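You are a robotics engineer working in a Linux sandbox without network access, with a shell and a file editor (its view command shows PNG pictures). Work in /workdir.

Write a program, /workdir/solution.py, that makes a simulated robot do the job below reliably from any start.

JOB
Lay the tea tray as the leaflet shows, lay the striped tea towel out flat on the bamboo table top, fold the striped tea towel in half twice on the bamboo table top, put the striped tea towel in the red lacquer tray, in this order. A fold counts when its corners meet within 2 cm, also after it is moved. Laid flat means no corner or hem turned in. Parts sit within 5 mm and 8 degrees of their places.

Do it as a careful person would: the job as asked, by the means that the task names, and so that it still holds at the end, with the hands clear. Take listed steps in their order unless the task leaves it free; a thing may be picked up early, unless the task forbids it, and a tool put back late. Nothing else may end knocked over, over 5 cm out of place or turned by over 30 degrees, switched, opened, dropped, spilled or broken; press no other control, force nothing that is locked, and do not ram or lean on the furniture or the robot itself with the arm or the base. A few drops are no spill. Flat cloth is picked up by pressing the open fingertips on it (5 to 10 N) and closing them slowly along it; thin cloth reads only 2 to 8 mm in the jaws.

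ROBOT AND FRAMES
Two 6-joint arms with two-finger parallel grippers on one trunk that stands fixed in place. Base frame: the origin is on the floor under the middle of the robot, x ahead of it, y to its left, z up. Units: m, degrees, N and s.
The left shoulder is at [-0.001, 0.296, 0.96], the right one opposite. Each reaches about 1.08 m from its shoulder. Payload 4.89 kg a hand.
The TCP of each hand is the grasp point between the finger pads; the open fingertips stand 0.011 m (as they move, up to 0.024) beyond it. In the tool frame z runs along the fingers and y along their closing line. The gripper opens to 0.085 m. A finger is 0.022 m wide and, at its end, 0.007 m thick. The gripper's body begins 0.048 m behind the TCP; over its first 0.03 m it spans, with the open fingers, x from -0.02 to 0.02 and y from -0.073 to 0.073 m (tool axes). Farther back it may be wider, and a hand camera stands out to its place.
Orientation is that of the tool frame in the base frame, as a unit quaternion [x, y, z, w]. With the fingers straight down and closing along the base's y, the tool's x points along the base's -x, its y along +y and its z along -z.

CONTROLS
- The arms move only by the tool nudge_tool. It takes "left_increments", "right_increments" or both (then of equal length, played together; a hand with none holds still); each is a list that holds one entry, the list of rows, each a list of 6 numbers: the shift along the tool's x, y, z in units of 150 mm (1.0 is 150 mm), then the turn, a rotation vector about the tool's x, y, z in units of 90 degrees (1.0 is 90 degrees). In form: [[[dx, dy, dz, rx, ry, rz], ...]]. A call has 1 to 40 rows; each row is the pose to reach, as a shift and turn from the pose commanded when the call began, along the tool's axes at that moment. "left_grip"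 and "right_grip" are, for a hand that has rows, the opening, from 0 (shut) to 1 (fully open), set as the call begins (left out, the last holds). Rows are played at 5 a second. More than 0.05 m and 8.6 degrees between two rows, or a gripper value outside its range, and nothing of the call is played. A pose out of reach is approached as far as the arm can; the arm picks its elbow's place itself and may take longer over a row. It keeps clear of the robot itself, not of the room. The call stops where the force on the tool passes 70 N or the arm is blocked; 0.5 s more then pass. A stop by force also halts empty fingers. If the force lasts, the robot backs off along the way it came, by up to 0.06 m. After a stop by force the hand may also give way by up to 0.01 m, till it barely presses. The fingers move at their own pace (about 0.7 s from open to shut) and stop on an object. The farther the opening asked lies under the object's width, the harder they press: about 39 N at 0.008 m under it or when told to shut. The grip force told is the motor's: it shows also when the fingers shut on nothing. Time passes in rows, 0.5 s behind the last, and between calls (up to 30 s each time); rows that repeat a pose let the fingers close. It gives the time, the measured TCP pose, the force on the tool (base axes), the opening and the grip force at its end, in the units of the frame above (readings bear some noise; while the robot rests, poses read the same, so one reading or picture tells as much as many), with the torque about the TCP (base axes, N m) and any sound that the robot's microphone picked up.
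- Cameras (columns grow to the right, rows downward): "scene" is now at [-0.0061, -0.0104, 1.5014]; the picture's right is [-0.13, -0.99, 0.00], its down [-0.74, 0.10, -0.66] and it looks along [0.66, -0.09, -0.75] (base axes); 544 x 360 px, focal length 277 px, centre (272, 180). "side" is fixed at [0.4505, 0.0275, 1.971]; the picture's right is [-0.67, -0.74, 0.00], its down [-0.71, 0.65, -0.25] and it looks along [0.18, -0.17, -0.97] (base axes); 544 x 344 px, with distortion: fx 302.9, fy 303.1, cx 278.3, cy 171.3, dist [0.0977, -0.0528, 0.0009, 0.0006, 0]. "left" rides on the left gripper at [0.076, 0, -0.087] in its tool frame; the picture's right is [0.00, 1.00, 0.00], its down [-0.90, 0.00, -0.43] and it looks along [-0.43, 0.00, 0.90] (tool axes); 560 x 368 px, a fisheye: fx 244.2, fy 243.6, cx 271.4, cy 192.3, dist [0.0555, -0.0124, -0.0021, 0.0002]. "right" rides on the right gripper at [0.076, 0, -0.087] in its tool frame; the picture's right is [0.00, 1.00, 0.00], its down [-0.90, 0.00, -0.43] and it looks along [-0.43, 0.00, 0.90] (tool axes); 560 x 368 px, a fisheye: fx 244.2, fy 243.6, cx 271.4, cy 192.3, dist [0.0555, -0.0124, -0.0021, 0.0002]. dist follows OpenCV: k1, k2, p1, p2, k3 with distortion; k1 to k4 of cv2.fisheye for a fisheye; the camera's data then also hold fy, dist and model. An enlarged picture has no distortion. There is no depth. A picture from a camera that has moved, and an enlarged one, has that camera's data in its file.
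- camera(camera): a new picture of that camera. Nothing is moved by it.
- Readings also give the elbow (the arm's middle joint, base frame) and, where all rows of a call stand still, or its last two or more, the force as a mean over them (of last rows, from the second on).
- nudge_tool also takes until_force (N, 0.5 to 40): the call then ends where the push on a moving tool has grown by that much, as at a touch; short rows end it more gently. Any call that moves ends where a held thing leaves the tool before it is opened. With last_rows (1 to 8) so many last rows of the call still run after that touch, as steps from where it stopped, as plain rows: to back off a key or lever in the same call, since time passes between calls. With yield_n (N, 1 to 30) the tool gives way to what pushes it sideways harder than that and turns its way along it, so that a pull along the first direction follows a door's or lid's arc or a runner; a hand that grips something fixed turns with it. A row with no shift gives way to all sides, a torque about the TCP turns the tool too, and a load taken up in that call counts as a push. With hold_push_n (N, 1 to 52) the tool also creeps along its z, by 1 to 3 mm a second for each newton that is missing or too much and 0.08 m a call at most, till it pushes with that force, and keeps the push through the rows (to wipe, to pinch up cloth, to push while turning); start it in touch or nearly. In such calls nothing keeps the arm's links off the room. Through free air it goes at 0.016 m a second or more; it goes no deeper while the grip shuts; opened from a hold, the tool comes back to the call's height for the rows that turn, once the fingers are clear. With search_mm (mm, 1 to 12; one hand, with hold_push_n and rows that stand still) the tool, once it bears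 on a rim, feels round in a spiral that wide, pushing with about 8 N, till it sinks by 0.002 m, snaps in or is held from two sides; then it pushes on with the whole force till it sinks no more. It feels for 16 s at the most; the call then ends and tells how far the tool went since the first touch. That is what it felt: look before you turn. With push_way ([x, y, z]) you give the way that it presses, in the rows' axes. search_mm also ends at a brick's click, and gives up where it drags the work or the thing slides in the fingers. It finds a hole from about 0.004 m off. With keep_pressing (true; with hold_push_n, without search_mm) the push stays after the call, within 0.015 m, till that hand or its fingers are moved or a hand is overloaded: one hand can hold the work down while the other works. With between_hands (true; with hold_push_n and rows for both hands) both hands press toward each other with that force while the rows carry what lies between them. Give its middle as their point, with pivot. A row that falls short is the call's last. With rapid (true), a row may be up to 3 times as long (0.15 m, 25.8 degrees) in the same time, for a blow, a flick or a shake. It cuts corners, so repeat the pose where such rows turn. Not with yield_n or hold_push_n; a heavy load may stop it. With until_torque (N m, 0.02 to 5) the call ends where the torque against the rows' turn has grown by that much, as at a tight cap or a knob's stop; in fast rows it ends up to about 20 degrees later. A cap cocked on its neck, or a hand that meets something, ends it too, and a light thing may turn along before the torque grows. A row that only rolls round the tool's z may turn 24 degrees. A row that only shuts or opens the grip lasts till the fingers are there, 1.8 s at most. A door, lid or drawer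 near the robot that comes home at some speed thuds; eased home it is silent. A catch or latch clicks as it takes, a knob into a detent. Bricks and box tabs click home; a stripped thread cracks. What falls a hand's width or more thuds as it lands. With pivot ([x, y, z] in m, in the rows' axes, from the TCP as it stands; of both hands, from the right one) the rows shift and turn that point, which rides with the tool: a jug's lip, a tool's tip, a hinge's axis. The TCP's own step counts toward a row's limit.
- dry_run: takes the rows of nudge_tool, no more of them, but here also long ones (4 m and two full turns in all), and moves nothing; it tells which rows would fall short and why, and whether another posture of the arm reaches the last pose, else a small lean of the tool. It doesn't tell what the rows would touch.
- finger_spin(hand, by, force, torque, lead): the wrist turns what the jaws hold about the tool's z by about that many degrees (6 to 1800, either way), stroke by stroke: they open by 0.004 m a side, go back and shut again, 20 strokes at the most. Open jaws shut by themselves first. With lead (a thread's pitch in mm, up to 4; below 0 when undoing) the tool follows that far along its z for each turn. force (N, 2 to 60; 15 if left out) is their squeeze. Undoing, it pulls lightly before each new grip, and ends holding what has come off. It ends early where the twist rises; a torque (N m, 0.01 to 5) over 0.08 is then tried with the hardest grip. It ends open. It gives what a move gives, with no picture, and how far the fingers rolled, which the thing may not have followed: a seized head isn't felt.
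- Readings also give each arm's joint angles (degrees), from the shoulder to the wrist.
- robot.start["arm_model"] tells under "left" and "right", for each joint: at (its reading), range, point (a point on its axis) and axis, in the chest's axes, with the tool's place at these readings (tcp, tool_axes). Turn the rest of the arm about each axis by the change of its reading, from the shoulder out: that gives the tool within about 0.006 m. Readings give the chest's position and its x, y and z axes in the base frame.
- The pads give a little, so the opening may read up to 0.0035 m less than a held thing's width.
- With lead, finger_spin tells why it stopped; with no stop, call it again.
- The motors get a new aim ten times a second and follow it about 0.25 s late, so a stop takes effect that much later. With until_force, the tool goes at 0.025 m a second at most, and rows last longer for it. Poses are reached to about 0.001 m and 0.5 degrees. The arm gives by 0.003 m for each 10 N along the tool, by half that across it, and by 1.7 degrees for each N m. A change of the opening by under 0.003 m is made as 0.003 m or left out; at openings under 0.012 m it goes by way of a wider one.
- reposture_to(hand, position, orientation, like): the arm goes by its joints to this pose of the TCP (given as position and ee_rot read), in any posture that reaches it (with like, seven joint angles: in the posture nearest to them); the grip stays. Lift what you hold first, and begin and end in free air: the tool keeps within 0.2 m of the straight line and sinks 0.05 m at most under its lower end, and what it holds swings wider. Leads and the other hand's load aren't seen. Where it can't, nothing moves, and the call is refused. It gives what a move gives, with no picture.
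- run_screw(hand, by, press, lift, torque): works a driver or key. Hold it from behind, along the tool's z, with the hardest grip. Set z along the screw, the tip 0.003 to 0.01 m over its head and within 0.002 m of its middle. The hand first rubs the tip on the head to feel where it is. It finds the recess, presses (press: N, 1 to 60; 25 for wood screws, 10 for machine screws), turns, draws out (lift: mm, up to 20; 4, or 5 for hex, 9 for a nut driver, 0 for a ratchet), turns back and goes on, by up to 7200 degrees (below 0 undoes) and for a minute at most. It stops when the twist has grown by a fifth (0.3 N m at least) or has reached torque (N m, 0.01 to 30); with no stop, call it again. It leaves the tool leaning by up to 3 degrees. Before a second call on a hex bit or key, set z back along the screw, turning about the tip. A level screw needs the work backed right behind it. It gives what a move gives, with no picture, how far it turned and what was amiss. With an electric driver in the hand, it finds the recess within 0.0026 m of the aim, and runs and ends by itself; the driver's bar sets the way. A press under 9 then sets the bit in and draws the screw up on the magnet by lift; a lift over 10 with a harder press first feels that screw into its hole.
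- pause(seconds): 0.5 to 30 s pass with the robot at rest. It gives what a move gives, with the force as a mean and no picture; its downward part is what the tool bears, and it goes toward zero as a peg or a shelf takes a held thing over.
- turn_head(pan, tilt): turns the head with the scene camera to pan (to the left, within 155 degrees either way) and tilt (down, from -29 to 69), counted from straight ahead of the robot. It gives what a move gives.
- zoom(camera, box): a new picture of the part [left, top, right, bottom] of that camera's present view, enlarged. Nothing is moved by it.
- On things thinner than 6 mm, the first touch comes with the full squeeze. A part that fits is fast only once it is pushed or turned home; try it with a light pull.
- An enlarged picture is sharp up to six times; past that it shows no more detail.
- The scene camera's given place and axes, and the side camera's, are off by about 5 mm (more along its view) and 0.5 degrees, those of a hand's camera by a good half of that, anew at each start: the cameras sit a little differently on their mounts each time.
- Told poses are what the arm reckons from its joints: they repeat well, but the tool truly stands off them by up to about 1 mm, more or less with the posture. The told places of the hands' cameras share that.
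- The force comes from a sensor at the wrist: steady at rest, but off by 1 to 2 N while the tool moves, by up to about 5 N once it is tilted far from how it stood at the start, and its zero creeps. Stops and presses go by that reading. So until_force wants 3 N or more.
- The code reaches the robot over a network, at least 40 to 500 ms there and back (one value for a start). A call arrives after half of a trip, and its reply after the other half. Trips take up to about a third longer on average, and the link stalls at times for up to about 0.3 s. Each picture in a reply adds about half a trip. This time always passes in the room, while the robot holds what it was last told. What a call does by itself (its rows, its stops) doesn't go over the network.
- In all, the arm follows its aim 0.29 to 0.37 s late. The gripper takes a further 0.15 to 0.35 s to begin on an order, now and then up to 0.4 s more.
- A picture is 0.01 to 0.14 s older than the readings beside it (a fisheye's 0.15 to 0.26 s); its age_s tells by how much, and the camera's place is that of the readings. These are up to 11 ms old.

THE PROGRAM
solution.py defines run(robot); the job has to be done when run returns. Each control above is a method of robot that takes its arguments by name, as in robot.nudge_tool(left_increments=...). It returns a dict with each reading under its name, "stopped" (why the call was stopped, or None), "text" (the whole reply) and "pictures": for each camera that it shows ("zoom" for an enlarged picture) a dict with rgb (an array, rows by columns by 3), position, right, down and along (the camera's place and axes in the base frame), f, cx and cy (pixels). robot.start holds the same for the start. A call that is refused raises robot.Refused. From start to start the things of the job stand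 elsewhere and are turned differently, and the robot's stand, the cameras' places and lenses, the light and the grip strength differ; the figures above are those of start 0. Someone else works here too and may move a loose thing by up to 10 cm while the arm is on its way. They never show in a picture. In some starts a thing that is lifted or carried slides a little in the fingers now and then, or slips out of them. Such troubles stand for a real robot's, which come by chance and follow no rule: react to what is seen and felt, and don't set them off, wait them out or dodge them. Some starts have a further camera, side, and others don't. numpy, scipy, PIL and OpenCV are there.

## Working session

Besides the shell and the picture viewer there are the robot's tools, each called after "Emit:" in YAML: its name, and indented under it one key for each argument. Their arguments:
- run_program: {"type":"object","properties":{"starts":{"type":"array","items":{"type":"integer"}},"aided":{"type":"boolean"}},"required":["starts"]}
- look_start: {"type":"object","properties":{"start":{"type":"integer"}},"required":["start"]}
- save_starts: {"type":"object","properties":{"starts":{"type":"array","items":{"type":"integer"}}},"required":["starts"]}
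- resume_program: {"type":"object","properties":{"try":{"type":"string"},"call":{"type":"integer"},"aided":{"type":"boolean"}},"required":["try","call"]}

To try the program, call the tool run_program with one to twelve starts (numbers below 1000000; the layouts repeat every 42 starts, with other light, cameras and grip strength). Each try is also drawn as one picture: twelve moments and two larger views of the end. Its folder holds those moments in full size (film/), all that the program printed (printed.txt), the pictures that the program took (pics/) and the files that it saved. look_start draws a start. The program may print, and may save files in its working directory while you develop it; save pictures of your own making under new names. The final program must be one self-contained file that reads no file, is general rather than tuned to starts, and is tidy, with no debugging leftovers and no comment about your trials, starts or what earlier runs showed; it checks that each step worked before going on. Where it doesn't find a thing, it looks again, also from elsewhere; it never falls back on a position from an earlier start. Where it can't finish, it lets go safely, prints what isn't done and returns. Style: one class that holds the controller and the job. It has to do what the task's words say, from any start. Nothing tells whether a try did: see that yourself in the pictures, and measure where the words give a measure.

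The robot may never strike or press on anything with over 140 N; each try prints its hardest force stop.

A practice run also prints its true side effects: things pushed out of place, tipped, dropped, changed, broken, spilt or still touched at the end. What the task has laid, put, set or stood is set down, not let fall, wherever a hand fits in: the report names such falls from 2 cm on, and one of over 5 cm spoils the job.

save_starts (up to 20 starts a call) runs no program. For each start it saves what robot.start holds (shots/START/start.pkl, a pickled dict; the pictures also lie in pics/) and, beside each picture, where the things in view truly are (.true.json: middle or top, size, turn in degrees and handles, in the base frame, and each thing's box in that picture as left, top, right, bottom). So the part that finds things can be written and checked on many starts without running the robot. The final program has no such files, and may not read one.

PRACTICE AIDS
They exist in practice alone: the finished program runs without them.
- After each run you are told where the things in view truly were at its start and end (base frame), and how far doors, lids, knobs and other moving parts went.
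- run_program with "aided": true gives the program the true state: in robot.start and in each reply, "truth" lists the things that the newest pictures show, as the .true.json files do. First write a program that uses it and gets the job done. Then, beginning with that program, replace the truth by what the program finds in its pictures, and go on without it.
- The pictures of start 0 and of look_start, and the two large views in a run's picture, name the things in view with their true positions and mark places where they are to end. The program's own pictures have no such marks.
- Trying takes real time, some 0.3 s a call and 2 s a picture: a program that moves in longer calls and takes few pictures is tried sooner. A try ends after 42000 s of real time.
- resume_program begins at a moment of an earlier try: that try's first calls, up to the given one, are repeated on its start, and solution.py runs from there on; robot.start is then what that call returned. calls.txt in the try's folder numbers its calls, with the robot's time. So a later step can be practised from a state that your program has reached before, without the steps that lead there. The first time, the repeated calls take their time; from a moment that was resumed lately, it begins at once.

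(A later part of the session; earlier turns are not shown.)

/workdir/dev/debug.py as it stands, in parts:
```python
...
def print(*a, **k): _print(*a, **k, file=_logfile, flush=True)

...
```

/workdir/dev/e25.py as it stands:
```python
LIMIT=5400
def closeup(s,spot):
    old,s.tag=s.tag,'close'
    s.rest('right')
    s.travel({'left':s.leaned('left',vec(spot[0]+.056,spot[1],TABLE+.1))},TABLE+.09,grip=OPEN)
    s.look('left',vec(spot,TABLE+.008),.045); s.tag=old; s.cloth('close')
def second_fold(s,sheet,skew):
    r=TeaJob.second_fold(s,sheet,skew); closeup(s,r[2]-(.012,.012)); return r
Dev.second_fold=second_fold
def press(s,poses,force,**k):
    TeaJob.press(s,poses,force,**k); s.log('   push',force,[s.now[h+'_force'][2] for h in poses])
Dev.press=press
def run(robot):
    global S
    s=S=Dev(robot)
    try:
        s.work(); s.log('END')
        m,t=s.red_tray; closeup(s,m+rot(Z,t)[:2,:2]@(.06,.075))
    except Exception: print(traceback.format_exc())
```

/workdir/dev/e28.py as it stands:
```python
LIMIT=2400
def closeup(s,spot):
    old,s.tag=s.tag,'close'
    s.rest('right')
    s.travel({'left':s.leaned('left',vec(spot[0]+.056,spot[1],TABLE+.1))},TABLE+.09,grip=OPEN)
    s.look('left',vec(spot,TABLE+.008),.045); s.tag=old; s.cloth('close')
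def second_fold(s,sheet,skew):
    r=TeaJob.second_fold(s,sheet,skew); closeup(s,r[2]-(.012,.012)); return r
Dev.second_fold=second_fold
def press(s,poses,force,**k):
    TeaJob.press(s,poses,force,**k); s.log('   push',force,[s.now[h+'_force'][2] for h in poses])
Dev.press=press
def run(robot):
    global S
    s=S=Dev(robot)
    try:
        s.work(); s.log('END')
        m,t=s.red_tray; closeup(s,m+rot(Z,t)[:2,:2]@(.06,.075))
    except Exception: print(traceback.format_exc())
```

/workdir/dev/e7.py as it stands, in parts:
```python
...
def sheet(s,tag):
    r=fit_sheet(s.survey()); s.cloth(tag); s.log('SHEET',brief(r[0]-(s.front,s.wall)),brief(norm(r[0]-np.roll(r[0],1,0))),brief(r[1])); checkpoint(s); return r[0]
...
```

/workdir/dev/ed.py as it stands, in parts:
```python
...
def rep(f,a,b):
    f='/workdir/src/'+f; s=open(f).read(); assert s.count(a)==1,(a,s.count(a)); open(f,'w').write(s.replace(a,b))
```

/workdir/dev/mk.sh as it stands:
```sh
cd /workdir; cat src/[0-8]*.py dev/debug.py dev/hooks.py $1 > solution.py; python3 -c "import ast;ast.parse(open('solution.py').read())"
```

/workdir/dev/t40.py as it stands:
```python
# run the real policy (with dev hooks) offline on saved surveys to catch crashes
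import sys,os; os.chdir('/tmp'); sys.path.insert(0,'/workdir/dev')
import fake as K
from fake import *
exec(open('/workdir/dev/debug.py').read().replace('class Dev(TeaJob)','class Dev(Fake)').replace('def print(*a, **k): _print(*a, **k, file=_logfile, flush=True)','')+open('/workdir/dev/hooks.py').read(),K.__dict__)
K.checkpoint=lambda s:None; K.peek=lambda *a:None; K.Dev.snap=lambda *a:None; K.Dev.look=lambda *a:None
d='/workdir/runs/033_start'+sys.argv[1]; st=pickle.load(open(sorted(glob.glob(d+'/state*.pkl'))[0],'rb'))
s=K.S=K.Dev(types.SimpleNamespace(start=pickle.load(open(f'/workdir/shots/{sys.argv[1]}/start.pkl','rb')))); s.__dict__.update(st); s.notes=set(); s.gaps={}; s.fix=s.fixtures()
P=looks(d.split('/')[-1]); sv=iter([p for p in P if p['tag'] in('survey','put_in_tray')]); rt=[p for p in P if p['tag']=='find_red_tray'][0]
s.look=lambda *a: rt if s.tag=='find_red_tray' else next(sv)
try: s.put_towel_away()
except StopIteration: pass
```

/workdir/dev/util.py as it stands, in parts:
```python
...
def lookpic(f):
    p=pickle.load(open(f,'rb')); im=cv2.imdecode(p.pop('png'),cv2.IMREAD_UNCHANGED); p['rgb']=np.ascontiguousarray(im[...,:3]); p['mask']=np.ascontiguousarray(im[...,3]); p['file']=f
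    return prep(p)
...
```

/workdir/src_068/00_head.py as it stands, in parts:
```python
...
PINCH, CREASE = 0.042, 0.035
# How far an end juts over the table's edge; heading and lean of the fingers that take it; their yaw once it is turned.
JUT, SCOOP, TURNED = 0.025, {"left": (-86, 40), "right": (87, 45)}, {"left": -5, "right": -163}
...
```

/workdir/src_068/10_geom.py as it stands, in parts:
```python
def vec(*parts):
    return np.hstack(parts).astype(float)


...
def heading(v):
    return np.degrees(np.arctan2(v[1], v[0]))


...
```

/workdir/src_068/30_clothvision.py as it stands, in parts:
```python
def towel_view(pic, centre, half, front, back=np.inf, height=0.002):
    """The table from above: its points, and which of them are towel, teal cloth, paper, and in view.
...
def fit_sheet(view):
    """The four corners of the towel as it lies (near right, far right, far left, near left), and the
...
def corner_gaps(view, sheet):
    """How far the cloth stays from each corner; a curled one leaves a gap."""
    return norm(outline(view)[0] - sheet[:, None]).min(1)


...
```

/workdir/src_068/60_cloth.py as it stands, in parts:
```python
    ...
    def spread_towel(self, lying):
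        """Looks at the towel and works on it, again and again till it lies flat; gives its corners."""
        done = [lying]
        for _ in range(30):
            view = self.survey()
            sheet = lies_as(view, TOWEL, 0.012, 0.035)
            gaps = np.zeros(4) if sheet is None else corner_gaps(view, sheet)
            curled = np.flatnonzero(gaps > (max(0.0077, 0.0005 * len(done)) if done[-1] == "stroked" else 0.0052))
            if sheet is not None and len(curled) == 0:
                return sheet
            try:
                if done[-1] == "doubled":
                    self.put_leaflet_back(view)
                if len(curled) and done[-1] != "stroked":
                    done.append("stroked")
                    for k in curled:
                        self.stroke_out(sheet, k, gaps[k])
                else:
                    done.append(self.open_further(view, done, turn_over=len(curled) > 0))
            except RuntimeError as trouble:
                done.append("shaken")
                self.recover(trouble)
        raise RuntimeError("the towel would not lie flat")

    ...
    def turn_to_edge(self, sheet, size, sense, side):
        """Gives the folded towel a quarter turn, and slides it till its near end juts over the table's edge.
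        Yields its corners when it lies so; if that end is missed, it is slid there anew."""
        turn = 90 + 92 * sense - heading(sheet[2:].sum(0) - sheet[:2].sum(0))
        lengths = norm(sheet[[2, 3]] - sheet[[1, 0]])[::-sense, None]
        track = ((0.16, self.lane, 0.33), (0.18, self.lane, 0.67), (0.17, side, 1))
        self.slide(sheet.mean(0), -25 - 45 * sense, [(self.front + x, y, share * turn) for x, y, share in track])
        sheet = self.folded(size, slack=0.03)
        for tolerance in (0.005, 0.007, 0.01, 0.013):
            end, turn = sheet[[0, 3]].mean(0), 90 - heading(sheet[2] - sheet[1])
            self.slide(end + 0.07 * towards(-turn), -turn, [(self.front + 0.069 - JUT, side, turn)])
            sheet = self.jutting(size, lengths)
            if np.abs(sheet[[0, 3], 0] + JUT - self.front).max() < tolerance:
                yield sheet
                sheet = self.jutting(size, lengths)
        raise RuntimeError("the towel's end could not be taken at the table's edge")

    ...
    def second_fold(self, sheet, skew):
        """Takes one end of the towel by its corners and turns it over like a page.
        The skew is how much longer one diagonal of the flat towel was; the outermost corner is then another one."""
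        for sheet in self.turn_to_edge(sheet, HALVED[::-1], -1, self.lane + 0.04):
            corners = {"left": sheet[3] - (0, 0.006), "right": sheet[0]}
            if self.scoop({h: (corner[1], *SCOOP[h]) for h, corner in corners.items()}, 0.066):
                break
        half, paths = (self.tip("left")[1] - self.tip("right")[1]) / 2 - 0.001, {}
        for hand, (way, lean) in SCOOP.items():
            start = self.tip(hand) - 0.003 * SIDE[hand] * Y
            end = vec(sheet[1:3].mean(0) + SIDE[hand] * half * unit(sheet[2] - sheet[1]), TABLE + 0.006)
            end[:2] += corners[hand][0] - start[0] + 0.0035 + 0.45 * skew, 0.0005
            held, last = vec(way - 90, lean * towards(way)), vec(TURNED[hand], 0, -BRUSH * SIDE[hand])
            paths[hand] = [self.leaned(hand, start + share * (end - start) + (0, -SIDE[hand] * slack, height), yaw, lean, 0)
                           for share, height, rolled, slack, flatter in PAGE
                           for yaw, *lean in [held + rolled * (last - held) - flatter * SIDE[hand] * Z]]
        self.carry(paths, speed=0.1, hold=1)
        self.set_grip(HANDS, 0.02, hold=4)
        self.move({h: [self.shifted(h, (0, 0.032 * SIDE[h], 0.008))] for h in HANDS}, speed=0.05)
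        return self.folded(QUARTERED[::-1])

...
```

```bash
cd /workdir/dev; cat > p_tmp.py <<'E'
from ed import *
f='60_cloth.py'
rep(f,"end, turn = sheet[[0, 3]].mean(0), 90 - heading(sheet[2] - sheet[1])","end, turn = sheet[[0, 3]].mean(0), -heading(sheet[1] + sheet[2] - sheet[0] - sheet[3])")
rep(f,"0.0035 + 0.45 * skew, 0.0005","0.006 + 0.45 * skew, -0.0025")
rep(f,"""if done[-1] == "stroked" else 0.0052))""","""if done[-1] == "stroked" else CURLED))""")
rep('00_head.py',"# How far an end juts","# The gap that a curl leaves at each corner; the far ones show less of it.\nCURLED = np.array([0.0052, 0.0034, 0.0034, 0.0052])\n# How far an end juts")
E
cat ed.py; python3 p_tmp.py; cd ..; diff -r src_068 src; python3 - <<'E'
exec(open('/workdir/dev/util.py').read())
for d,n in (('068_start341',171),):
    d='/workdir/runs/'+d; s=pickle.load(open(sorted(glob.glob(d+'/state*.pkl'))[0],'rb'))
    p=lookpic(d+f'/look{n:03d}.pkl'); v=towel_view(p,vec(s['front']+.2,s['lane']+.03),.31,s['front'],s['back']); f=fit_sheet(v); print(corner_gaps(v,f[0]))
    T=p['truth']['striped tea towel'][0]; print({k:v for k,v in T.items()})
    Image.fromarray(p['rgb']).crop((400,380,760,740)).resize((900,900),Image.LANCZOS).save('view/m.jpg'); print(p['rgb'].shape)
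E
```

```text
def sub(f,a,b,new):
    f='/workdir/src/'+f; s=open(f).read(); i=s.index(a); j=s.index(b,i) if b else len(s); open(f,'w').write(s[:i]+new+s[j:])
def rep(f,a,b):
    f='/workdir/src/'+f; s=open(f).read(); assert s.count(a)==1,(a,s.count(a)); open(f,'w').write(s.replace(a,b))
diff -r src_068/00_head.py src/00_head.py
55a56,57
> # The gap that a curl leaves at each corner; the far ones show less of it.
> CURLED = np.array([0.0052, 0.0034, 0.0034, 0.0052])
diff -r src_068/60_cloth.py src/60_cloth.py
172c172
<             curled = np.flatnonzero(gaps > (max(0.0077, 0.0005 * len(done)) if done[-1] == "stroked" else 0.0052))
---
>             curled = np.flatnonzero(gaps > (max(0.0077, 0.0005 * len(done)) if done[-1] == "stroked" else CURLED))
381c381
<             end, turn = sheet[[0, 3]].mean(0), 90 - heading(sheet[2] - sheet[1])
---
>             end, turn = sheet[[0, 3]].mean(0), -heading(sheet[1] + sheet[2] - sheet[0] - sheet[3])
437c437
<             end[:2] += corners[hand][0] - start[0] + 0.0035 + 0.45 * skew, 0.0005
---
>             end[:2] += corners[hand][0] - start[0] + 0.006 + 0.45 * skew, -0.0025
[0.0002 0.003  0.0043 0.0028]
{'name': 'striped tea towel', 'centre': [0.731, -0.248, 0.741], 'corners': [[0.55, -0.101, 0.741], [0.557, -0.396, 0.742], [0.91, -0.392, 0.742], [0.903, -0.104, 0.741]], 'top_z': 0.749, 'own_corners': [[0.55, -0.101, 0.741], [0.903, -0.104, 0.741], [0.91, -0.392, 0.742], [0.557, -0.396, 0.742]], 'lies_open': 0.99}
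(560, 560, 3)
```

View /workdir/view/m.jpg

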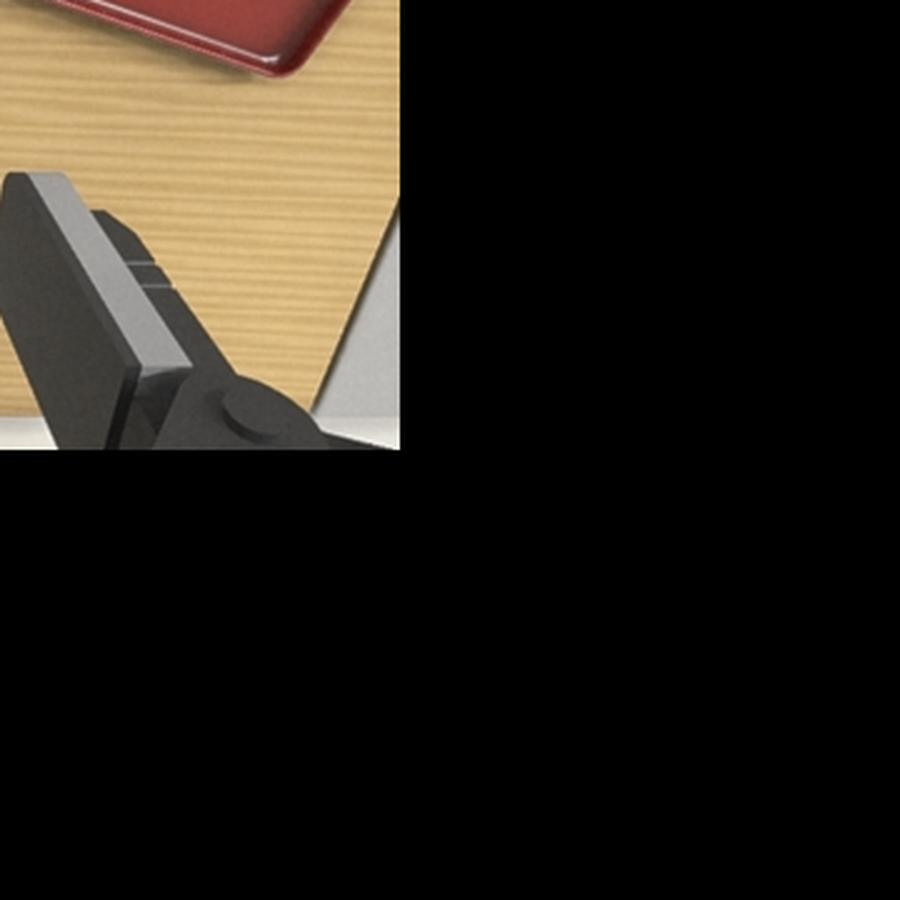

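```bash
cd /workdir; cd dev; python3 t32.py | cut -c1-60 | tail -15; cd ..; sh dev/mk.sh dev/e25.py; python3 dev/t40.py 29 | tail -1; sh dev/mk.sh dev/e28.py
```

```text
((0.335, -0.585, (0.15, 0.765), 0), None, set(), {('room', '
((0.535, -0.69, (0.3, 0.76), -19), None, set(), {('room', 'r
((0.335, -0.69, (0.23, 0.76), -24), None, set(), {('room', '
((0.535, -0.585, (0.15, 0.79), -5), None, set(), {('room', '
((0.38, -0.585, (0.31, 0.8), 18), None, set(), {('room', 'ri
((0.38, -0.64, (0.14, 0.75), 2), None, set(), {('room', 'rig
((0.485, -0.64, (0.3, 0.76), -3), None, set(), {('room', 'ri
((0.535, -0.635, (0.3, 0.8), 18), None, set(), {('room', 'ri
[113|0s|10] put_towel_down [] -> None
```

Emit:
run_program:
  starts: [378,380,381,383,384,386,388,391,397,400,405,407]
  aided: true

```text
start 378: the program ran to its end; ended at 628 s after 280 calls; force stops 0; side effects: none; picture: runs/069_start378/film.png
truly, at the start (base frame, m): clay teapot middle [0.616, -0.485, 0.767], turned -85.0 degrees; teapot lid middle [0.533, -0.399, 0.754], turned -167.0 degrees; small tea cup middle [0.576, -0.161, 0.756], turned -163.0 degrees; small tea cup middle [0.538, -0.29, 0.756], turned 76.0 degrees; small tea cup middle [0.773, -0.27, 0.756], turned 49.0 degrees; striped tea towel middle [0.71, -0.041, 0.76], its own corners [[0.745, 0.074, 0.741], [0.672, -0.015, 0.742], [0.694, -0.167, 0.741], [0.753, 0.017, 0.758]], 23% lying open; bamboo table top top [0.834, -0.12, 0.74], turned -90.0 degrees; towel tray top [0.635, 0.181, 0.744], turned -89.0 degrees; red lacquer tray middle [0.635, 0.181, 0.749], turned -89.0 degrees
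truly, at the end (base frame, m): clay teapot middle [0.783, -0.494, 0.785], turned -91.0 degrees; teapot lid middle [0.781, -0.495, 0.82], turned -167.0 degrees; small tea cup middle [0.749, -0.356, 0.774], turned -163.0 degrees; small tea cup middle [0.75, -0.419, 0.774], turned 76.0 degrees; small tea cup middle [0.809, -0.388, 0.774], turned 50.0 degrees; striped tea towel middle [0.626, 0.184, 0.748], its own corners [[0.7, 0.262, 0.745], [0.696, 0.265, 0.75], [0.698, 0.27, 0.753], [0.689, 0.272, 0.753]], 26% lying open; bamboo table top top [0.834, -0.12, 0.74], turned -90.0 degrees; towel tray top [0.635, 0.181, 0.744], turned -89.0 degrees; red lacquer tray middle [0.635, 0.181, 0.749], turned -89.0 degrees; tea tray middle [0.784, -0.435, 0.751], turned -90.0 degrees

start 380: the program ran to its end; ended at 718 s after 280 calls; force stops 0; side effects: none; picture: runs/069_start380/film.png
truly, at the start (base frame, m): clay teapot middle [0.604, -0.494, 0.767], turned -87.0 degrees; teapot lid middle [0.499, -0.543, 0.754], turned -34.0 degrees; small tea cup middle [0.503, -0.316, 0.756], turned -95.0 degrees; small tea cup middle [0.572, -0.367, 0.756], turned -180.0 degrees; small tea cup middle [0.616, -0.247, 0.756], turned -159.0 degrees; striped tea towel middle [0.78, -0.132, 0.759], its own corners [[0.768, -0.012, 0.741], [0.74, -0.129, 0.742], [0.78, -0.25, 0.741], [0.836, -0.078, 0.76]], 22% lying open; bamboo table top top [0.784, -0.12, 0.74], turned -90.0 degrees; towel tray top [0.639, 0.199, 0.744], turned -103.0 degrees; red lacquer tray middle [0.639, 0.199, 0.749], turned -103.0 degrees; tea tray middle [0.734, -0.435, 0.751], turned -90.0 degrees
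truly, at the end (base frame, m): clay teapot middle [0.733, -0.495, 0.785], turned -90.0 degrees; teapot lid middle [0.731, -0.496, 0.82], turned -34.0 degrees; small tea cup middle [0.7, -0.355, 0.774], turned -94.0 degrees; small tea cup middle [0.759, -0.387, 0.774], turned -179.0 degrees; small tea cup middle [0.699, -0.418, 0.774], turned -159.0 degrees; striped tea towel middle [0.639, 0.203, 0.748], its own corners [[0.724, 0.27, 0.745], [0.72, 0.273, 0.749], [0.725, 0.268, 0.749], [0.721, 0.27, 0.751]], 26% lying open; bamboo table top top [0.784, -0.12, 0.74], turned -90.0 degrees; towel tray top [0.639, 0.199, 0.744], turned -103.0 degrees; red lacquer tray middle [0.639, 0.199, 0.749], turned -103.0 degrees; tea tray middle [0.734, -0.435, 0.751], turned -90.0 degrees

start 381: the program ran to its end; ended at 719 s after 312 calls; force stops 0; side effects: none; picture: runs/069_start381/film.png
truly, at the start (base frame, m): clay teapot middle [0.504, -0.56, 0.767], turned -89.0 degrees; teapot lid middle [0.438, -0.346, 0.754], turned 131.0 degrees; small tea cup middle [0.512, -0.445, 0.756], turned 67.0 degrees; small tea cup middle [0.432, -0.44, 0.756], turned -9.0 degrees; small tea cup middle [0.501, -0.226, 0.756], turned 33.0 degrees; striped tea towel middle [0.705, -0.121, 0.763], its own corners [[0.72, -0.003, 0.741], [0.67, -0.123, 0.741], [0.677, -0.247, 0.741], [0.837, -0.104, 0.741]], 26% lying open; bamboo table top top [0.734, -0.17, 0.74], turned -90.0 degrees; towel tray top [0.545, 0.129, 0.744], turned -88.0 degrees; tea tray middle [0.684, -0.485, 0.751], turned -90.0 degrees; red lacquer tray middle [0.545, 0.129, 0.749], turned -88.0 degrees
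truly, at the end (base frame, m): clay teapot middle [0.684, -0.545, 0.785], turned -91.0 degrees; teapot lid middle [0.685, -0.545, 0.82], turned 131.0 degrees; small tea cup middle [0.71, -0.438, 0.774], turned 67.0 degrees; small tea cup middle [0.649, -0.467, 0.774], turned -9.0 degrees; small tea cup middle [0.653, -0.406, 0.774], turned 32.0 degrees; striped tea towel middle [0.545, 0.131, 0.748], its own corners [[0.611, 0.213, 0.745], [0.606, 0.217, 0.748], [0.617, 0.218, 0.75], [0.608, 0.22, 0.751]], 26% lying open; bamboo table top top [0.734, -0.17, 0.74], turned -90.0 degrees; towel tray top [0.545, 0.129, 0.744], turned -88.0 degrees; red lacquer tray middle [0.545, 0.129, 0.749], turned -88.0 degrees; tea tray middle [0.684, -0.485, 0.751], turned -90.0 degrees

start 383: the program ran to its end; ended at 920 s after 355 calls; force stops 0; side effects: none; picture: runs/069_start383/film.png
truly, at the start (base frame, m): clay teapot middle [0.679, -0.547, 0.767], turned 61.0 degrees; teapot lid middle [0.572, -0.613, 0.754], turned 145.0 degrees; small tea cup middle [0.552, -0.524, 0.756], turned 69.0 degrees; small tea cup middle [0.609, -0.358, 0.756], turned 66.0 degrees; small tea cup middle [0.712, -0.301, 0.756], turned 77.0 degrees; striped tea towel middle [0.787, -0.189, 0.76], its own corners [[0.755, -0.068, 0.741], [0.753, -0.191, 0.741], [0.815, -0.295, 0.741], [0.907, -0.181, 0.741]], 24% lying open; bamboo table top top [0.884, -0.22, 0.74], turned -90.0 degrees; towel tray top [0.781, 0.077, 0.744], turned -109.0 degrees; red lacquer tray middle [0.781, 0.077, 0.749], turned -109.0 degrees
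truly, at the end (base frame, m): clay teapot middle [0.836, -0.595, 0.785], turned -90.0 degrees; teapot lid middle [0.836, -0.594, 0.82], turned 144.0 degrees; small tea cup middle [0.8, -0.519, 0.774], turned 69.0 degrees; small tea cup middle [0.802, -0.457, 0.774], turned 66.0 degrees; small tea cup middle [0.859, -0.488, 0.774], turned 78.0 degrees; striped tea towel middle [0.792, 0.075, 0.748], its own corners [[0.883, 0.131, 0.745], [0.881, 0.134, 0.75], [0.882, 0.142, 0.753], [0.878, 0.14, 0.755]], 27% lying open; bamboo table top top [0.884, -0.22, 0.74], turned -90.0 degrees; towel tray top [0.781, 0.077, 0.744], turned -109.0 degrees; red lacquer tray middle [0.781, 0.077, 0.749], turned -109.0 degrees; tea tray middle [0.834, -0.535, 0.751], turned -90.0 degrees

start 384: the program ran to its end; ended at 679 s after 313 calls; force stops 0; side effects: none; picture: runs/069_start384/film.png
truly, at the start (base frame, m): clay teapot middle [0.687, -0.609, 0.767], turned 62.0 degrees; teapot lid middle [0.559, -0.62, 0.754], turned -34.0 degrees; small tea cup middle [0.581, -0.49, 0.756], turned -111.0 degrees; small tea cup middle [0.666, -0.449, 0.756], turned 121.0 degrees; small tea cup middle [0.772, -0.358, 0.756], turned 86.0 degrees; striped tea towel middle [0.81, -0.229, 0.762], its own corners [[0.774, -0.117, 0.741], [0.774, -0.245, 0.741], [0.854, -0.331, 0.741], [0.926, -0.161, 0.751]], 25% lying open; bamboo table top top [0.884, -0.22, 0.74], turned -90.0 degrees; towel tray top [0.725, 0.075, 0.744], turned -86.0 degrees; red lacquer tray middle [0.725, 0.075, 0.749], turned -86.0 degrees
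truly, at the end (base frame, m): clay teapot middle [0.836, -0.596, 0.785], turned -90.0 degrees; teapot lid middle [0.836, -0.596, 0.82], turned -33.0 degrees; small tea cup middle [0.802, -0.457, 0.774], turned -111.0 degrees; small tea cup middle [0.86, -0.488, 0.774], turned 109.0 degrees; small tea cup middle [0.8, -0.518, 0.774], turned 86.0 degrees; striped tea towel middle [0.725, 0.082, 0.748], its own corners [[0.785, 0.169, 0.745], [0.779, 0.169, 0.748], [0.795, 0.17, 0.748], [0.789, 0.171, 0.75]], 26% lying open; bamboo table top top [0.884, -0.22, 0.74], turned -90.0 degrees; towel tray top [0.725, 0.075, 0.744], turned -86.0 degrees; red lacquer tray middle [0.725, 0.075, 0.749], turned -86.0 degrees; tea tray middle [0.834, -0.535, 0.751], turned -90.0 degrees

start 386: the program ran to its end; ended at 1002 s after 373 calls; force stops 0; side effects: none; picture: runs/069_start386/film.png
truly, at the start (base frame, m): clay teapot middle [0.593, -0.569, 0.767], turned -103.0 degrees; teapot lid middle [0.478, -0.639, 0.754], turned 170.0 degrees; small tea cup middle [0.502, -0.568, 0.756], turned -91.0 degrees; small tea cup middle [0.572, -0.383, 0.756], turned -13.0 degrees; small tea cup middle [0.5, -0.295, 0.756], turned -27.0 degrees; striped tea towel middle [0.749, -0.217, 0.761], its own corners [[0.777, -0.1, 0.741], [0.714, -0.203, 0.741], [0.746, -0.324, 0.741], [0.808, -0.193, 0.769]], 22% lying open; towel tray top [0.585, 0.105, 0.744], turned -95.0 degrees; red lacquer tray middle [0.585, 0.105, 0.749], turned -95.0 degrees; tea tray middle [0.734, -0.535, 0.751], turned -90.0 degrees
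truly, at the end (base frame, m): clay teapot middle [0.735, -0.595, 0.785], turned -90.0 degrees; teapot lid middle [0.736, -0.595, 0.82], turned 169.0 degrees; small tea cup middle [0.7, -0.518, 0.774], turned -91.0 degrees; small tea cup middle [0.76, -0.488, 0.774], turned -13.0 degrees; small tea cup middle [0.702, -0.457, 0.774], turned -27.0 degrees; striped tea towel middle [0.588, 0.108, 0.748], its own corners [[0.667, 0.181, 0.745], [0.664, 0.183, 0.753], [0.664, 0.187, 0.755], [0.66, 0.188, 0.755]], 26% lying open; bamboo table top top [0.784, -0.22, 0.74], turned -90.0 degrees; towel tray top [0.585, 0.105, 0.744], turned -95.0 degrees; red lacquer tray middle [0.585, 0.105, 0.749], turned -95.0 degrees; tea tray middle [0.734, -0.535, 0.751], turned -90.0 degrees

start 388: the program ran to its end; ended at 862 s after 382 calls; force stops 0; side effects: none; picture: runs/069_start388/film.png
truly, at the start (base frame, m): clay teapot middle [0.588, -0.505, 0.767], turned -95.0 degrees; teapot lid middle [0.584, -0.177, 0.754], turned 152.0 degrees; small tea cup middle [0.484, -0.36, 0.756], turned -58.0 degrees; small tea cup middle [0.478, -0.531, 0.756], turned -94.0 degrees; small tea cup middle [0.648, -0.265, 0.756], turned -70.0 degrees; striped tea towel middle [0.736, -0.092, 0.759], its own corners [[0.753, 0.025, 0.741], [0.695, -0.087, 0.741], [0.733, -0.199, 0.741], [0.859, -0.025, 0.741]], 26% lying open; bamboo table top top [0.784, -0.12, 0.74], turned -90.0 degrees; towel tray top [0.689, 0.199, 0.744], turned -96.0 degrees; red lacquer tray middle [0.689, 0.199, 0.749], turned -96.0 degrees; tea tray middle [0.734, -0.435, 0.751], turned -90.0 degrees
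truly, at the end (base frame, m): clay teapot middle [0.735, -0.494, 0.785], turned -90.0 degrees; teapot lid middle [0.736, -0.494, 0.82], turned 151.0 degrees; small tea cup middle [0.701, -0.418, 0.774], turned -58.0 degrees; small tea cup middle [0.703, -0.357, 0.774], turned -80.0 degrees; small tea cup middle [0.759, -0.388, 0.774], turned -71.0 degrees; striped tea towel middle [0.693, 0.203, 0.748], its own corners [[0.766, 0.282, 0.748], [0.761, 0.283, 0.756], [0.77, 0.279, 0.757], [0.767, 0.279, 0.758]], 26% lying open; bamboo table top top [0.784, -0.12, 0.74], turned -90.0 degrees; towel tray top [0.689, 0.199, 0.744], turned -96.0 degrees; red lacquer tray middle [0.689, 0.199, 0.749], turned -96.0 degrees; tea tray middle [0.734, -0.435, 0.751], turned -90.0 degrees

start 391: the program ran to its end; ended at 687 s after 315 calls; force stops 0; side effects: none; picture: runs/069_start391/film.png
truly, at the start (base frame, m): clay teapot middle [0.546, -0.538, 0.767], turned -94.0 degrees; teapot lid middle [0.448, -0.578, 0.754], turned 37.0 degrees; small tea cup middle [0.445, -0.483, 0.756], turned 44.0 degrees; small tea cup middle [0.558, -0.32, 0.756], turned -103.0 degrees; small tea cup middle [0.47, -0.365, 0.756], turned -71.0 degrees; striped tea towel middle [0.715, -0.18, 0.762], its own corners [[0.69, -0.063, 0.741], [0.679, -0.193, 0.741], [0.737, -0.295, 0.741], [0.78, -0.136, 0.782]], 22% lying open; bamboo table top top [0.734, -0.17, 0.74], turned -90.0 degrees; towel tray top [0.619, 0.125, 0.744], turned -114.0 degrees; red lacquer tray middle [0.619, 0.125, 0.749], turned -114.0 degrees
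truly, at the end (base frame, m): clay teapot middle [0.684, -0.545, 0.785], turned -90.0 degrees; teapot lid middle [0.684, -0.545, 0.82], turned 40.0 degrees; small tea cup middle [0.652, -0.471, 0.774], turned 44.0 degrees; small tea cup middle [0.711, -0.438, 0.774], turned -103.0 degrees; small tea cup middle [0.65, -0.409, 0.774], turned -71.0 degrees; striped tea towel middle [0.624, 0.126, 0.748], its own corners [[0.719, 0.171, 0.745], [0.719, 0.176, 0.747], [0.724, 0.175, 0.749], [0.719, 0.178, 0.751]], 27% lying open; bamboo table top top [0.734, -0.17, 0.74], turned -90.0 degrees; towel tray top [0.619, 0.125, 0.744], turned -114.0 degrees; red lacquer tray middle [0.619, 0.125, 0.749], turned -114.0 degrees; tea tray middle [0.684, -0.485, 0.751], turned -90.0 degrees

start 397: the program ran to its end; ended at 783 s after 326 calls; force stops 0; side effects: none; picture: runs/069_start397/film.png
truly, at the start (base frame, m): clay teapot middle [0.632, -0.494, 0.767], turned -88.0 degrees; teapot lid middle [0.543, -0.585, 0.754], turned -86.0 degrees; small tea cup middle [0.542, -0.481, 0.756], turned 131.0 degrees; small tea cup middle [0.615, -0.229, 0.756], turned 90.0 degrees; small tea cup middle [0.611, -0.332, 0.756], turned -23.0 degrees; striped tea towel middle [0.734, -0.142, 0.761], its own corners [[0.762, -0.027, 0.741], [0.686, -0.136, 0.741], [0.709, -0.247, 0.741], [0.781, -0.075, 0.741]], 20% lying open; bamboo table top top [0.834, -0.17, 0.74], turned -90.0 degrees; towel tray top [0.64, 0.129, 0.744], turned -89.0 degrees; red lacquer tray middle [0.64, 0.129, 0.749], turned -89.0 degrees; tea tray middle [0.784, -0.485, 0.751], turned -90.0 degrees
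truly, at the end (base frame, m): clay teapot middle [0.784, -0.546, 0.785], turned -90.0 degrees; teapot lid middle [0.783, -0.545, 0.82], turned -86.0 degrees; small tea cup middle [0.749, -0.467, 0.774], turned 131.0 degrees; small tea cup middle [0.751, -0.405, 0.774], turned 91.0 degrees; small tea cup middle [0.809, -0.437, 0.774], turned -23.0 degrees; striped tea towel middle [0.636, 0.136, 0.748], its own corners [[0.702, 0.217, 0.745], [0.696, 0.219, 0.749], [0.71, 0.219, 0.749], [0.705, 0.219, 0.751]], 25% lying open; bamboo table top top [0.834, -0.17, 0.74], turned -90.0 degrees; towel tray top [0.64, 0.129, 0.744], turned -89.0 degrees; red lacquer tray middle [0.64, 0.129, 0.749], turned -89.0 degrees; tea tray middle [0.784, -0.485, 0.751], turned -90.0 degrees

start 400: the program ran to its end; ended at 714 s after 285 calls; force stops 0; side effects: none; picture: runs/069_start400/film.png
truly, at the start (base frame, m): clay teapot middle [0.596, -0.502, 0.767], turned -88.0 degrees; teapot lid middle [0.599, -0.35, 0.754], turned 174.0 degrees; small tea cup middle [0.596, -0.244, 0.756], turned 74.0 degrees; small tea cup middle [0.481, -0.246, 0.756], turned -175.0 degrees; small tea cup middle [0.52, -0.314, 0.756], turned 89.0 degrees; striped tea towel middle [0.747, -0.055, 0.76], its own corners [[0.727, 0.078, 0.741], [0.71, -0.057, 0.742], [0.765, -0.171, 0.741], [0.852, -0.097, 0.759]], 24% lying open; bamboo table top top [0.784, -0.12, 0.74], turned -90.0 degrees; towel tray top [0.731, 0.19, 0.744], turned -104.0 degrees; tea tray middle [0.734, -0.435, 0.751], turned -90.0 degrees; red lacquer tray middle [0.731, 0.19, 0.749], turned -104.0 degrees; leaflet middle [0.959, -0.233, 0.873], turned -83.0 degrees
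truly, at the end (base frame, m): clay teapot middle [0.735, -0.495, 0.785], turned -90.0 degrees; teapot lid middle [0.737, -0.495, 0.82], turned 174.0 degrees; small tea cup middle [0.758, -0.386, 0.774], turned 80.0 degrees; small tea cup middle [0.7, -0.355, 0.774], turned -167.0 degrees; small tea cup middle [0.701, -0.419, 0.774], turned 89.0 degrees; striped tea towel middle [0.731, 0.202, 0.748], its own corners [[0.82, 0.26, 0.745], [0.818, 0.263, 0.749], [0.824, 0.261, 0.75], [0.818, 0.263, 0.752]], 26% lying open; bamboo table top top [0.784, -0.12, 0.74], turned -90.0 degrees; towel tray top [0.731, 0.19, 0.744], turned -104.0 degrees; red lacquer tray middle [0.731, 0.19, 0.749], turned -104.0 degrees; tea tray middle [0.734, -0.435, 0.751], turned -90.0 degrees

start 405: the program ran to its end; ended at 898 s after 388 calls; force stops 0; side effects: none; picture: runs/069_start405/film.png
truly, at the start (base frame, m): clay teapot middle [0.587, -0.589, 0.767], turned -121.0 degrees; teapot lid middle [0.465, -0.662, 0.754], turned -166.0 degrees; small tea cup middle [0.48, -0.55, 0.756], turned 99.0 degrees; small tea cup middle [0.543, -0.259, 0.756], turned 128.0 degrees; small tea cup middle [0.591, -0.427, 0.756], turned 79.0 degrees; striped tea towel middle [0.683, -0.184, 0.76], its own corners [[0.679, -0.062, 0.741], [0.641, -0.175, 0.741], [0.681, -0.297, 0.741], [0.739, -0.103, 0.761]], 25% lying open; bamboo table top top [0.784, -0.22, 0.74], turned -90.0 degrees; towel tray top [0.666, 0.101, 0.744], turned -99.0 degrees; red lacquer tray middle [0.666, 0.101, 0.749], turned -99.0 degrees
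truly, at the end (base frame, m): clay teapot middle [0.736, -0.596, 0.785], turned -90.0 degrees; teapot lid middle [0.736, -0.597, 0.82], turned -160.0 degrees; small tea cup middle [0.7, -0.519, 0.774], turned 99.0 degrees; small tea cup middle [0.701, -0.456, 0.774], turned 129.0 degrees; small tea cup middle [0.76, -0.489, 0.774], turned 80.0 degrees; striped tea towel middle [0.634, -0.225, 0.742], its own corners [[0.46, -0.072, 0.741], [0.814, -0.082, 0.746], [0.811, -0.374, 0.745], [0.456, -0.369, 0.741]], 98% lying open; bamboo table top top [0.784, -0.22, 0.74], turned -90.0 degrees; towel tray top [0.666, 0.101, 0.744], turned -99.0 degrees; red lacquer tray middle [0.666, 0.101, 0.749], turned -99.0 degrees

start 407: the program ran to its end; ended at 725 s after 294 calls; force stops 0; side effects: none; picture: runs/069_start407/film.png
truly, at the start (base frame, m): clay teapot middle [0.514, -0.483, 0.767], turned -85.0 degrees; teapot lid middle [0.456, -0.319, 0.754], turned -40.0 degrees; small tea cup middle [0.436, -0.59, 0.756], turned 88.0 degrees; small tea cup middle [0.421, -0.424, 0.756], turned 3.0 degrees; small tea cup middle [0.604, -0.316, 0.756], turned -97.0 degrees; striped tea towel middle [0.707, -0.174, 0.762], its own corners [[0.693, -0.051, 0.741], [0.672, -0.178, 0.741], [0.729, -0.284, 0.741], [0.824, -0.133, 0.761]], 26% lying open; bamboo table top top [0.734, -0.17, 0.74], turned -90.0 degrees; towel tray top [0.671, 0.155, 0.744], turned -96.0 degrees; red lacquer tray middle [0.671, 0.155, 0.749], turned -96.0 degrees
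truly, at the end (base frame, m): clay teapot middle [0.683, -0.544, 0.785], turned -90.0 degrees; teapot lid middle [0.682, -0.543, 0.82], turned -40.0 degrees; small tea cup middle [0.651, -0.408, 0.774], turned 101.0 degrees; small tea cup middle [0.65, -0.47, 0.774], turned 3.0 degrees; small tea cup middle [0.709, -0.437, 0.774], turned -97.0 degrees; striped tea towel middle [0.672, 0.156, 0.748], its own corners [[0.751, 0.226, 0.745], [0.747, 0.228, 0.746], [0.752, 0.233, 0.748], [0.747, 0.235, 0.75]], 26% lying open; bamboo table top top [0.734, -0.17, 0.74], turned -90.0 degrees; towel tray top [0.671, 0.155, 0.744], turned -96.0 degrees; red lacquer tray middle [0.671, 0.155, 0.749], turned -96.0 degrees; tea tray middle [0.684, -0.485, 0.751], turned -90.0 degrees
```

```bash
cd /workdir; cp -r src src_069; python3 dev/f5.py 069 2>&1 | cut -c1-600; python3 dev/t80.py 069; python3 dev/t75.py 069
```

```text
378: TEA@92 D O F flat@153 s flat@164 h14 h13 h14 h13 q14 q16/14 q18/15 q17/15 TEA@277 **END@278 1507s**
     
380: TEA@92 D O F flat@153 h7 h6 h7 h7 h7 q9 q8 q17/6 q7 TEA@277 **END@278 1681s**
     
381: TEA@94 D O F flat@155 s flat@166 h19/14 h19/14 h19/14 h19/14 h18/13 h19/14 q10 q11 q14 q13 q11 TEA@309 **END@310 1656s**
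     
383: TEA@121 D O F flat@182 s s flat@201 O F flat@241 s flat@252 h11 h11 h11 q13 q12 q16 q14 TEA@352 **END@353 2159s**
     
384: TEA@126 D O F flat@187 s flat@198 h13 h13 h14 q15 q15 q15 q15 q16/16 TEA@310 **END@311 1621s**
     
386: TEA@92 D [120: the towel has left the fingers.] p D O F flat@186 s s flat@205 O F flat@245 s flat@256 h13 h13 h14 q13 q12 q14 q14 q14 TEA@370 **END@371 2560s**
     
388: TEA@93 [107: the towel has left the fingers.] p D O D p D O [219: the fingers got no hold of the towel.] p O F flat@264 s flat@275 h27/20 h26/19 h26/19 q11 q9 q16 q10 TEA@379 **END@380 2351s**
     
391: TEA@107 D O F O F flat@208 h7 h7 h7 q8 q7 q18/8 q9 TEA@312 **END@313 1718s**
     
397: TEA@92 D O F flat@153 s s s flat@180 h14 h14 h14 h14 h14 q12 q13 q18/12 q18/12 q17/12 q14 TEA@323 **END@324 1806s**
     
400: TEA@117 D O F flat@178 h15 h15 h15 q7 q8 q12 q8 TEA@282 **END@283 1655s**
     
405: TEA@107 D O F flat@168 s flat@179 h10 h10 h25/9 h25/13 q23/18X [244: the fold came out uneven.] p p p p p D O F flat@388 KeyError: 'time'
407: TEA@92 D O F flat@156 s flat@167 h6 h6 h6 h6 q7 q7 q7 q7 q11 TEA@291 **END@292 1726s**
     
069_378 221 own 0 shear +11 t0 [-6 25 -12] t1 [0 19 22] span 127 ten 2.6 w 0.0022 0.003 end [-4 2] FL-NL [8 2] NR-FR [1 3]
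069_380 220 own 0 shear +9 t0 [-7 22 -11] t1 [-4 17 19] span 129 ten 0.9 w 0.0026 0.0036 end [2 -6] FL-NL [5 1] NR-FR [1 2]
069_381 243 own 0 shear +10 t0 [-11 24 -9] t1 [-7 18 22] span 127 ten 3.4 w 0.0024 0.0024 end [4 1] FL-NL [9 -1] NR-FR [4 1]
069_383 297 own 0 shear +1 t0 [-7 25 -11] t1 [-3 19 23] span 130 ten 0.9 w 0.0023 0.0023 end [-1 4] FL-NL [0 0] NR-FR [-2 2]
069_384 244 own 0 shear +6 t0 [-8 20 -9] t1 [-4 18 22] span 130 ten 3.4 w 0.0023 0.0029 end [12 -2] FL-NL [5 2] NR-FR [2 1]
069_386 303 own 0 shear -1 t0 [-9 24 -14] t1 [-4 19 24] span 128 ten -0.7 w 0.0023 0.0023 end [-4 4] FL-NL [4 2] NR-FR [1 1]
069_388 322 own 0 shear +7 t0 [-10 21 -13] t1 [-9 14 17] span 130 ten 3.4 w 0.0023 0.0023 end [6 -6] FL-NL [5 2] NR-FR [-2 1]
069_391 255 own 0 shear +1 t0 [-10 25 -10] t1 [-6 19 22] span 127 ten 2.5 w 0.0029 0.0026 end [2 0] FL-NL [2 -1] NR-FR [-1 1]
069_397 247 own 0 shear +9 t0 [-9 23 -11] t1 [-7 16 20] span 130 ten 5.6 w 0.0028 0.0024 end [8 0] FL-NL [8 2] NR-FR [1 1]
069_400 225 own 0 shear +7 t0 [-11 23 -8] t1 [-7 17 20] span 128 ten 3.0 w 0.0032 0.0029 end [4 -2] FL-NL [4 1] NR-FR [3 4]
069_405 236 own 1 shear -8 t0 [-2 26 -22] t1 [3 19 22] span 129 ten 2.5 w 0.0035 0.0019 end [-5 6] FL-NL [-7 3] NR-FR [-1 16]
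069_407 224 own 0 shear +6 t0 [-10 24 -8] t1 [-6 18 21] span 129 ten 4.4 w 0.0027 0.0027 end [1 4] FL-NL [4 0] NR-FR [2 3]
069_378 own 0 z [1 8 1 1] gap 1 3 5 2 | h [3 -10 9] [4 -7 0] | q14 [[6 0 0] [-2 -2 6] [-2 3 10] [-3 0 11]] | E17 [[4 -5 0] [0 -2 5] [2 3 8] [-7 5 8]] 
069_380 own 0 z [7 1 1 1] gap 1 2 5 1 | h [1 -6 3] [2 -5 0] | q9 [[2 3 0] [-4 2 3] [2 -2 3] [0 -4 5]] | E7 [[2 0 0] [-2 3 4] [2 -2 4] [-2 0 6]] 
069_381 own 0 z [5 10 4 1] gap 1 3 3 1 | h [3 -14 13] [2 -10 2] | q10 [[3 -1 0] [-6 0 5] [4 1 5] [0 0 7]] | E11 [[0 -4 0] [-4 0 3] [6 1 5] [-2 3 6]] 
069_383 own 0 z [5 10 1 1] gap 2 4 3 1 | h [2 -3 10] [5 -2 1] | q13 [[0 -2 0] [0 -2 6] [-2 3 12] [0 1 13]] | E14 [[2 -6 0] [0 -3 5] [1 5 8] [-3 3 10]] 
069_384 own 0 z [4 8 1 1] gap 2 3 4 0 | h [4 -7 10] [3 -6 0] | q15 [[-3 2 0] [-8 0 6] [7 0 5] [5 -1 7]] | E16 [[-2 -1 0] [-8 -1 3] [8 0 3] [2 1 5]] 
069_386 own 0 z [5 8 1 1] gap 2 4 3 1 | h [4 -6 11] [3 -1 1] | q13 [[4 -1 0] [0 -3 8] [-1 2 9] [-2 1 11]] | E14 [[3 -4 0] [0 -2 8] [0 2 10] [-4 3 10]] 
069_388 own 0 z [1 19 1 1] gap 2 5 4 0 | h [8 -18 18] [5 -3 1] | q11 [[0 4 0] [-5 2 7] [2 -3 7] [4 -4 7]] | E10 [[0 1 0] [-5 2 8] [4 -2 9] [1 -2 10]] 
069_391 own 0 z [8 7 1 1] gap 1 1 3 2 | h [0 -2 7] [3 -1 1] | q8 [[0 0 0] [-2 0 5] [1 0 7] [2 0 8]] | E9 [[-1 -4 0] [-1 1 2] [4 0 4] [-1 3 6]] 
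069_397 own 0 z [8 8 1 1] gap 1 4 6 3 | h [3 -9 10] [2 -6 1] | q12 [[0 1 0] [-8 -1 8] [4 0 5] [3 -1 7]] | E14 [[-1 -2 0] [-7 0 4] [7 0 4] [2 0 6]] 
069_400 own 0 z [6 9 4 1] gap 1 3 4 2 | h [6 -7 12] [0 -7 3] | q7 [[0 1 0] [-4 0 4] [3 1 4] [0 -3 6]] | E8 [[0 -2 0] [-2 1 4] [4 -1 5] [-2 1 7]] 
069_407 own 0 z [3 1 1 1] gap 1 1 5 4 | h [1 -5 3] [1 -5 1] | q7 [[2 -2 0] [-2 -2 2] [2 3 4] [0 0 5]] | E11 [[2 -4 0] [-2 -2 1] [3 2 3] [-2 4 5]] 
```

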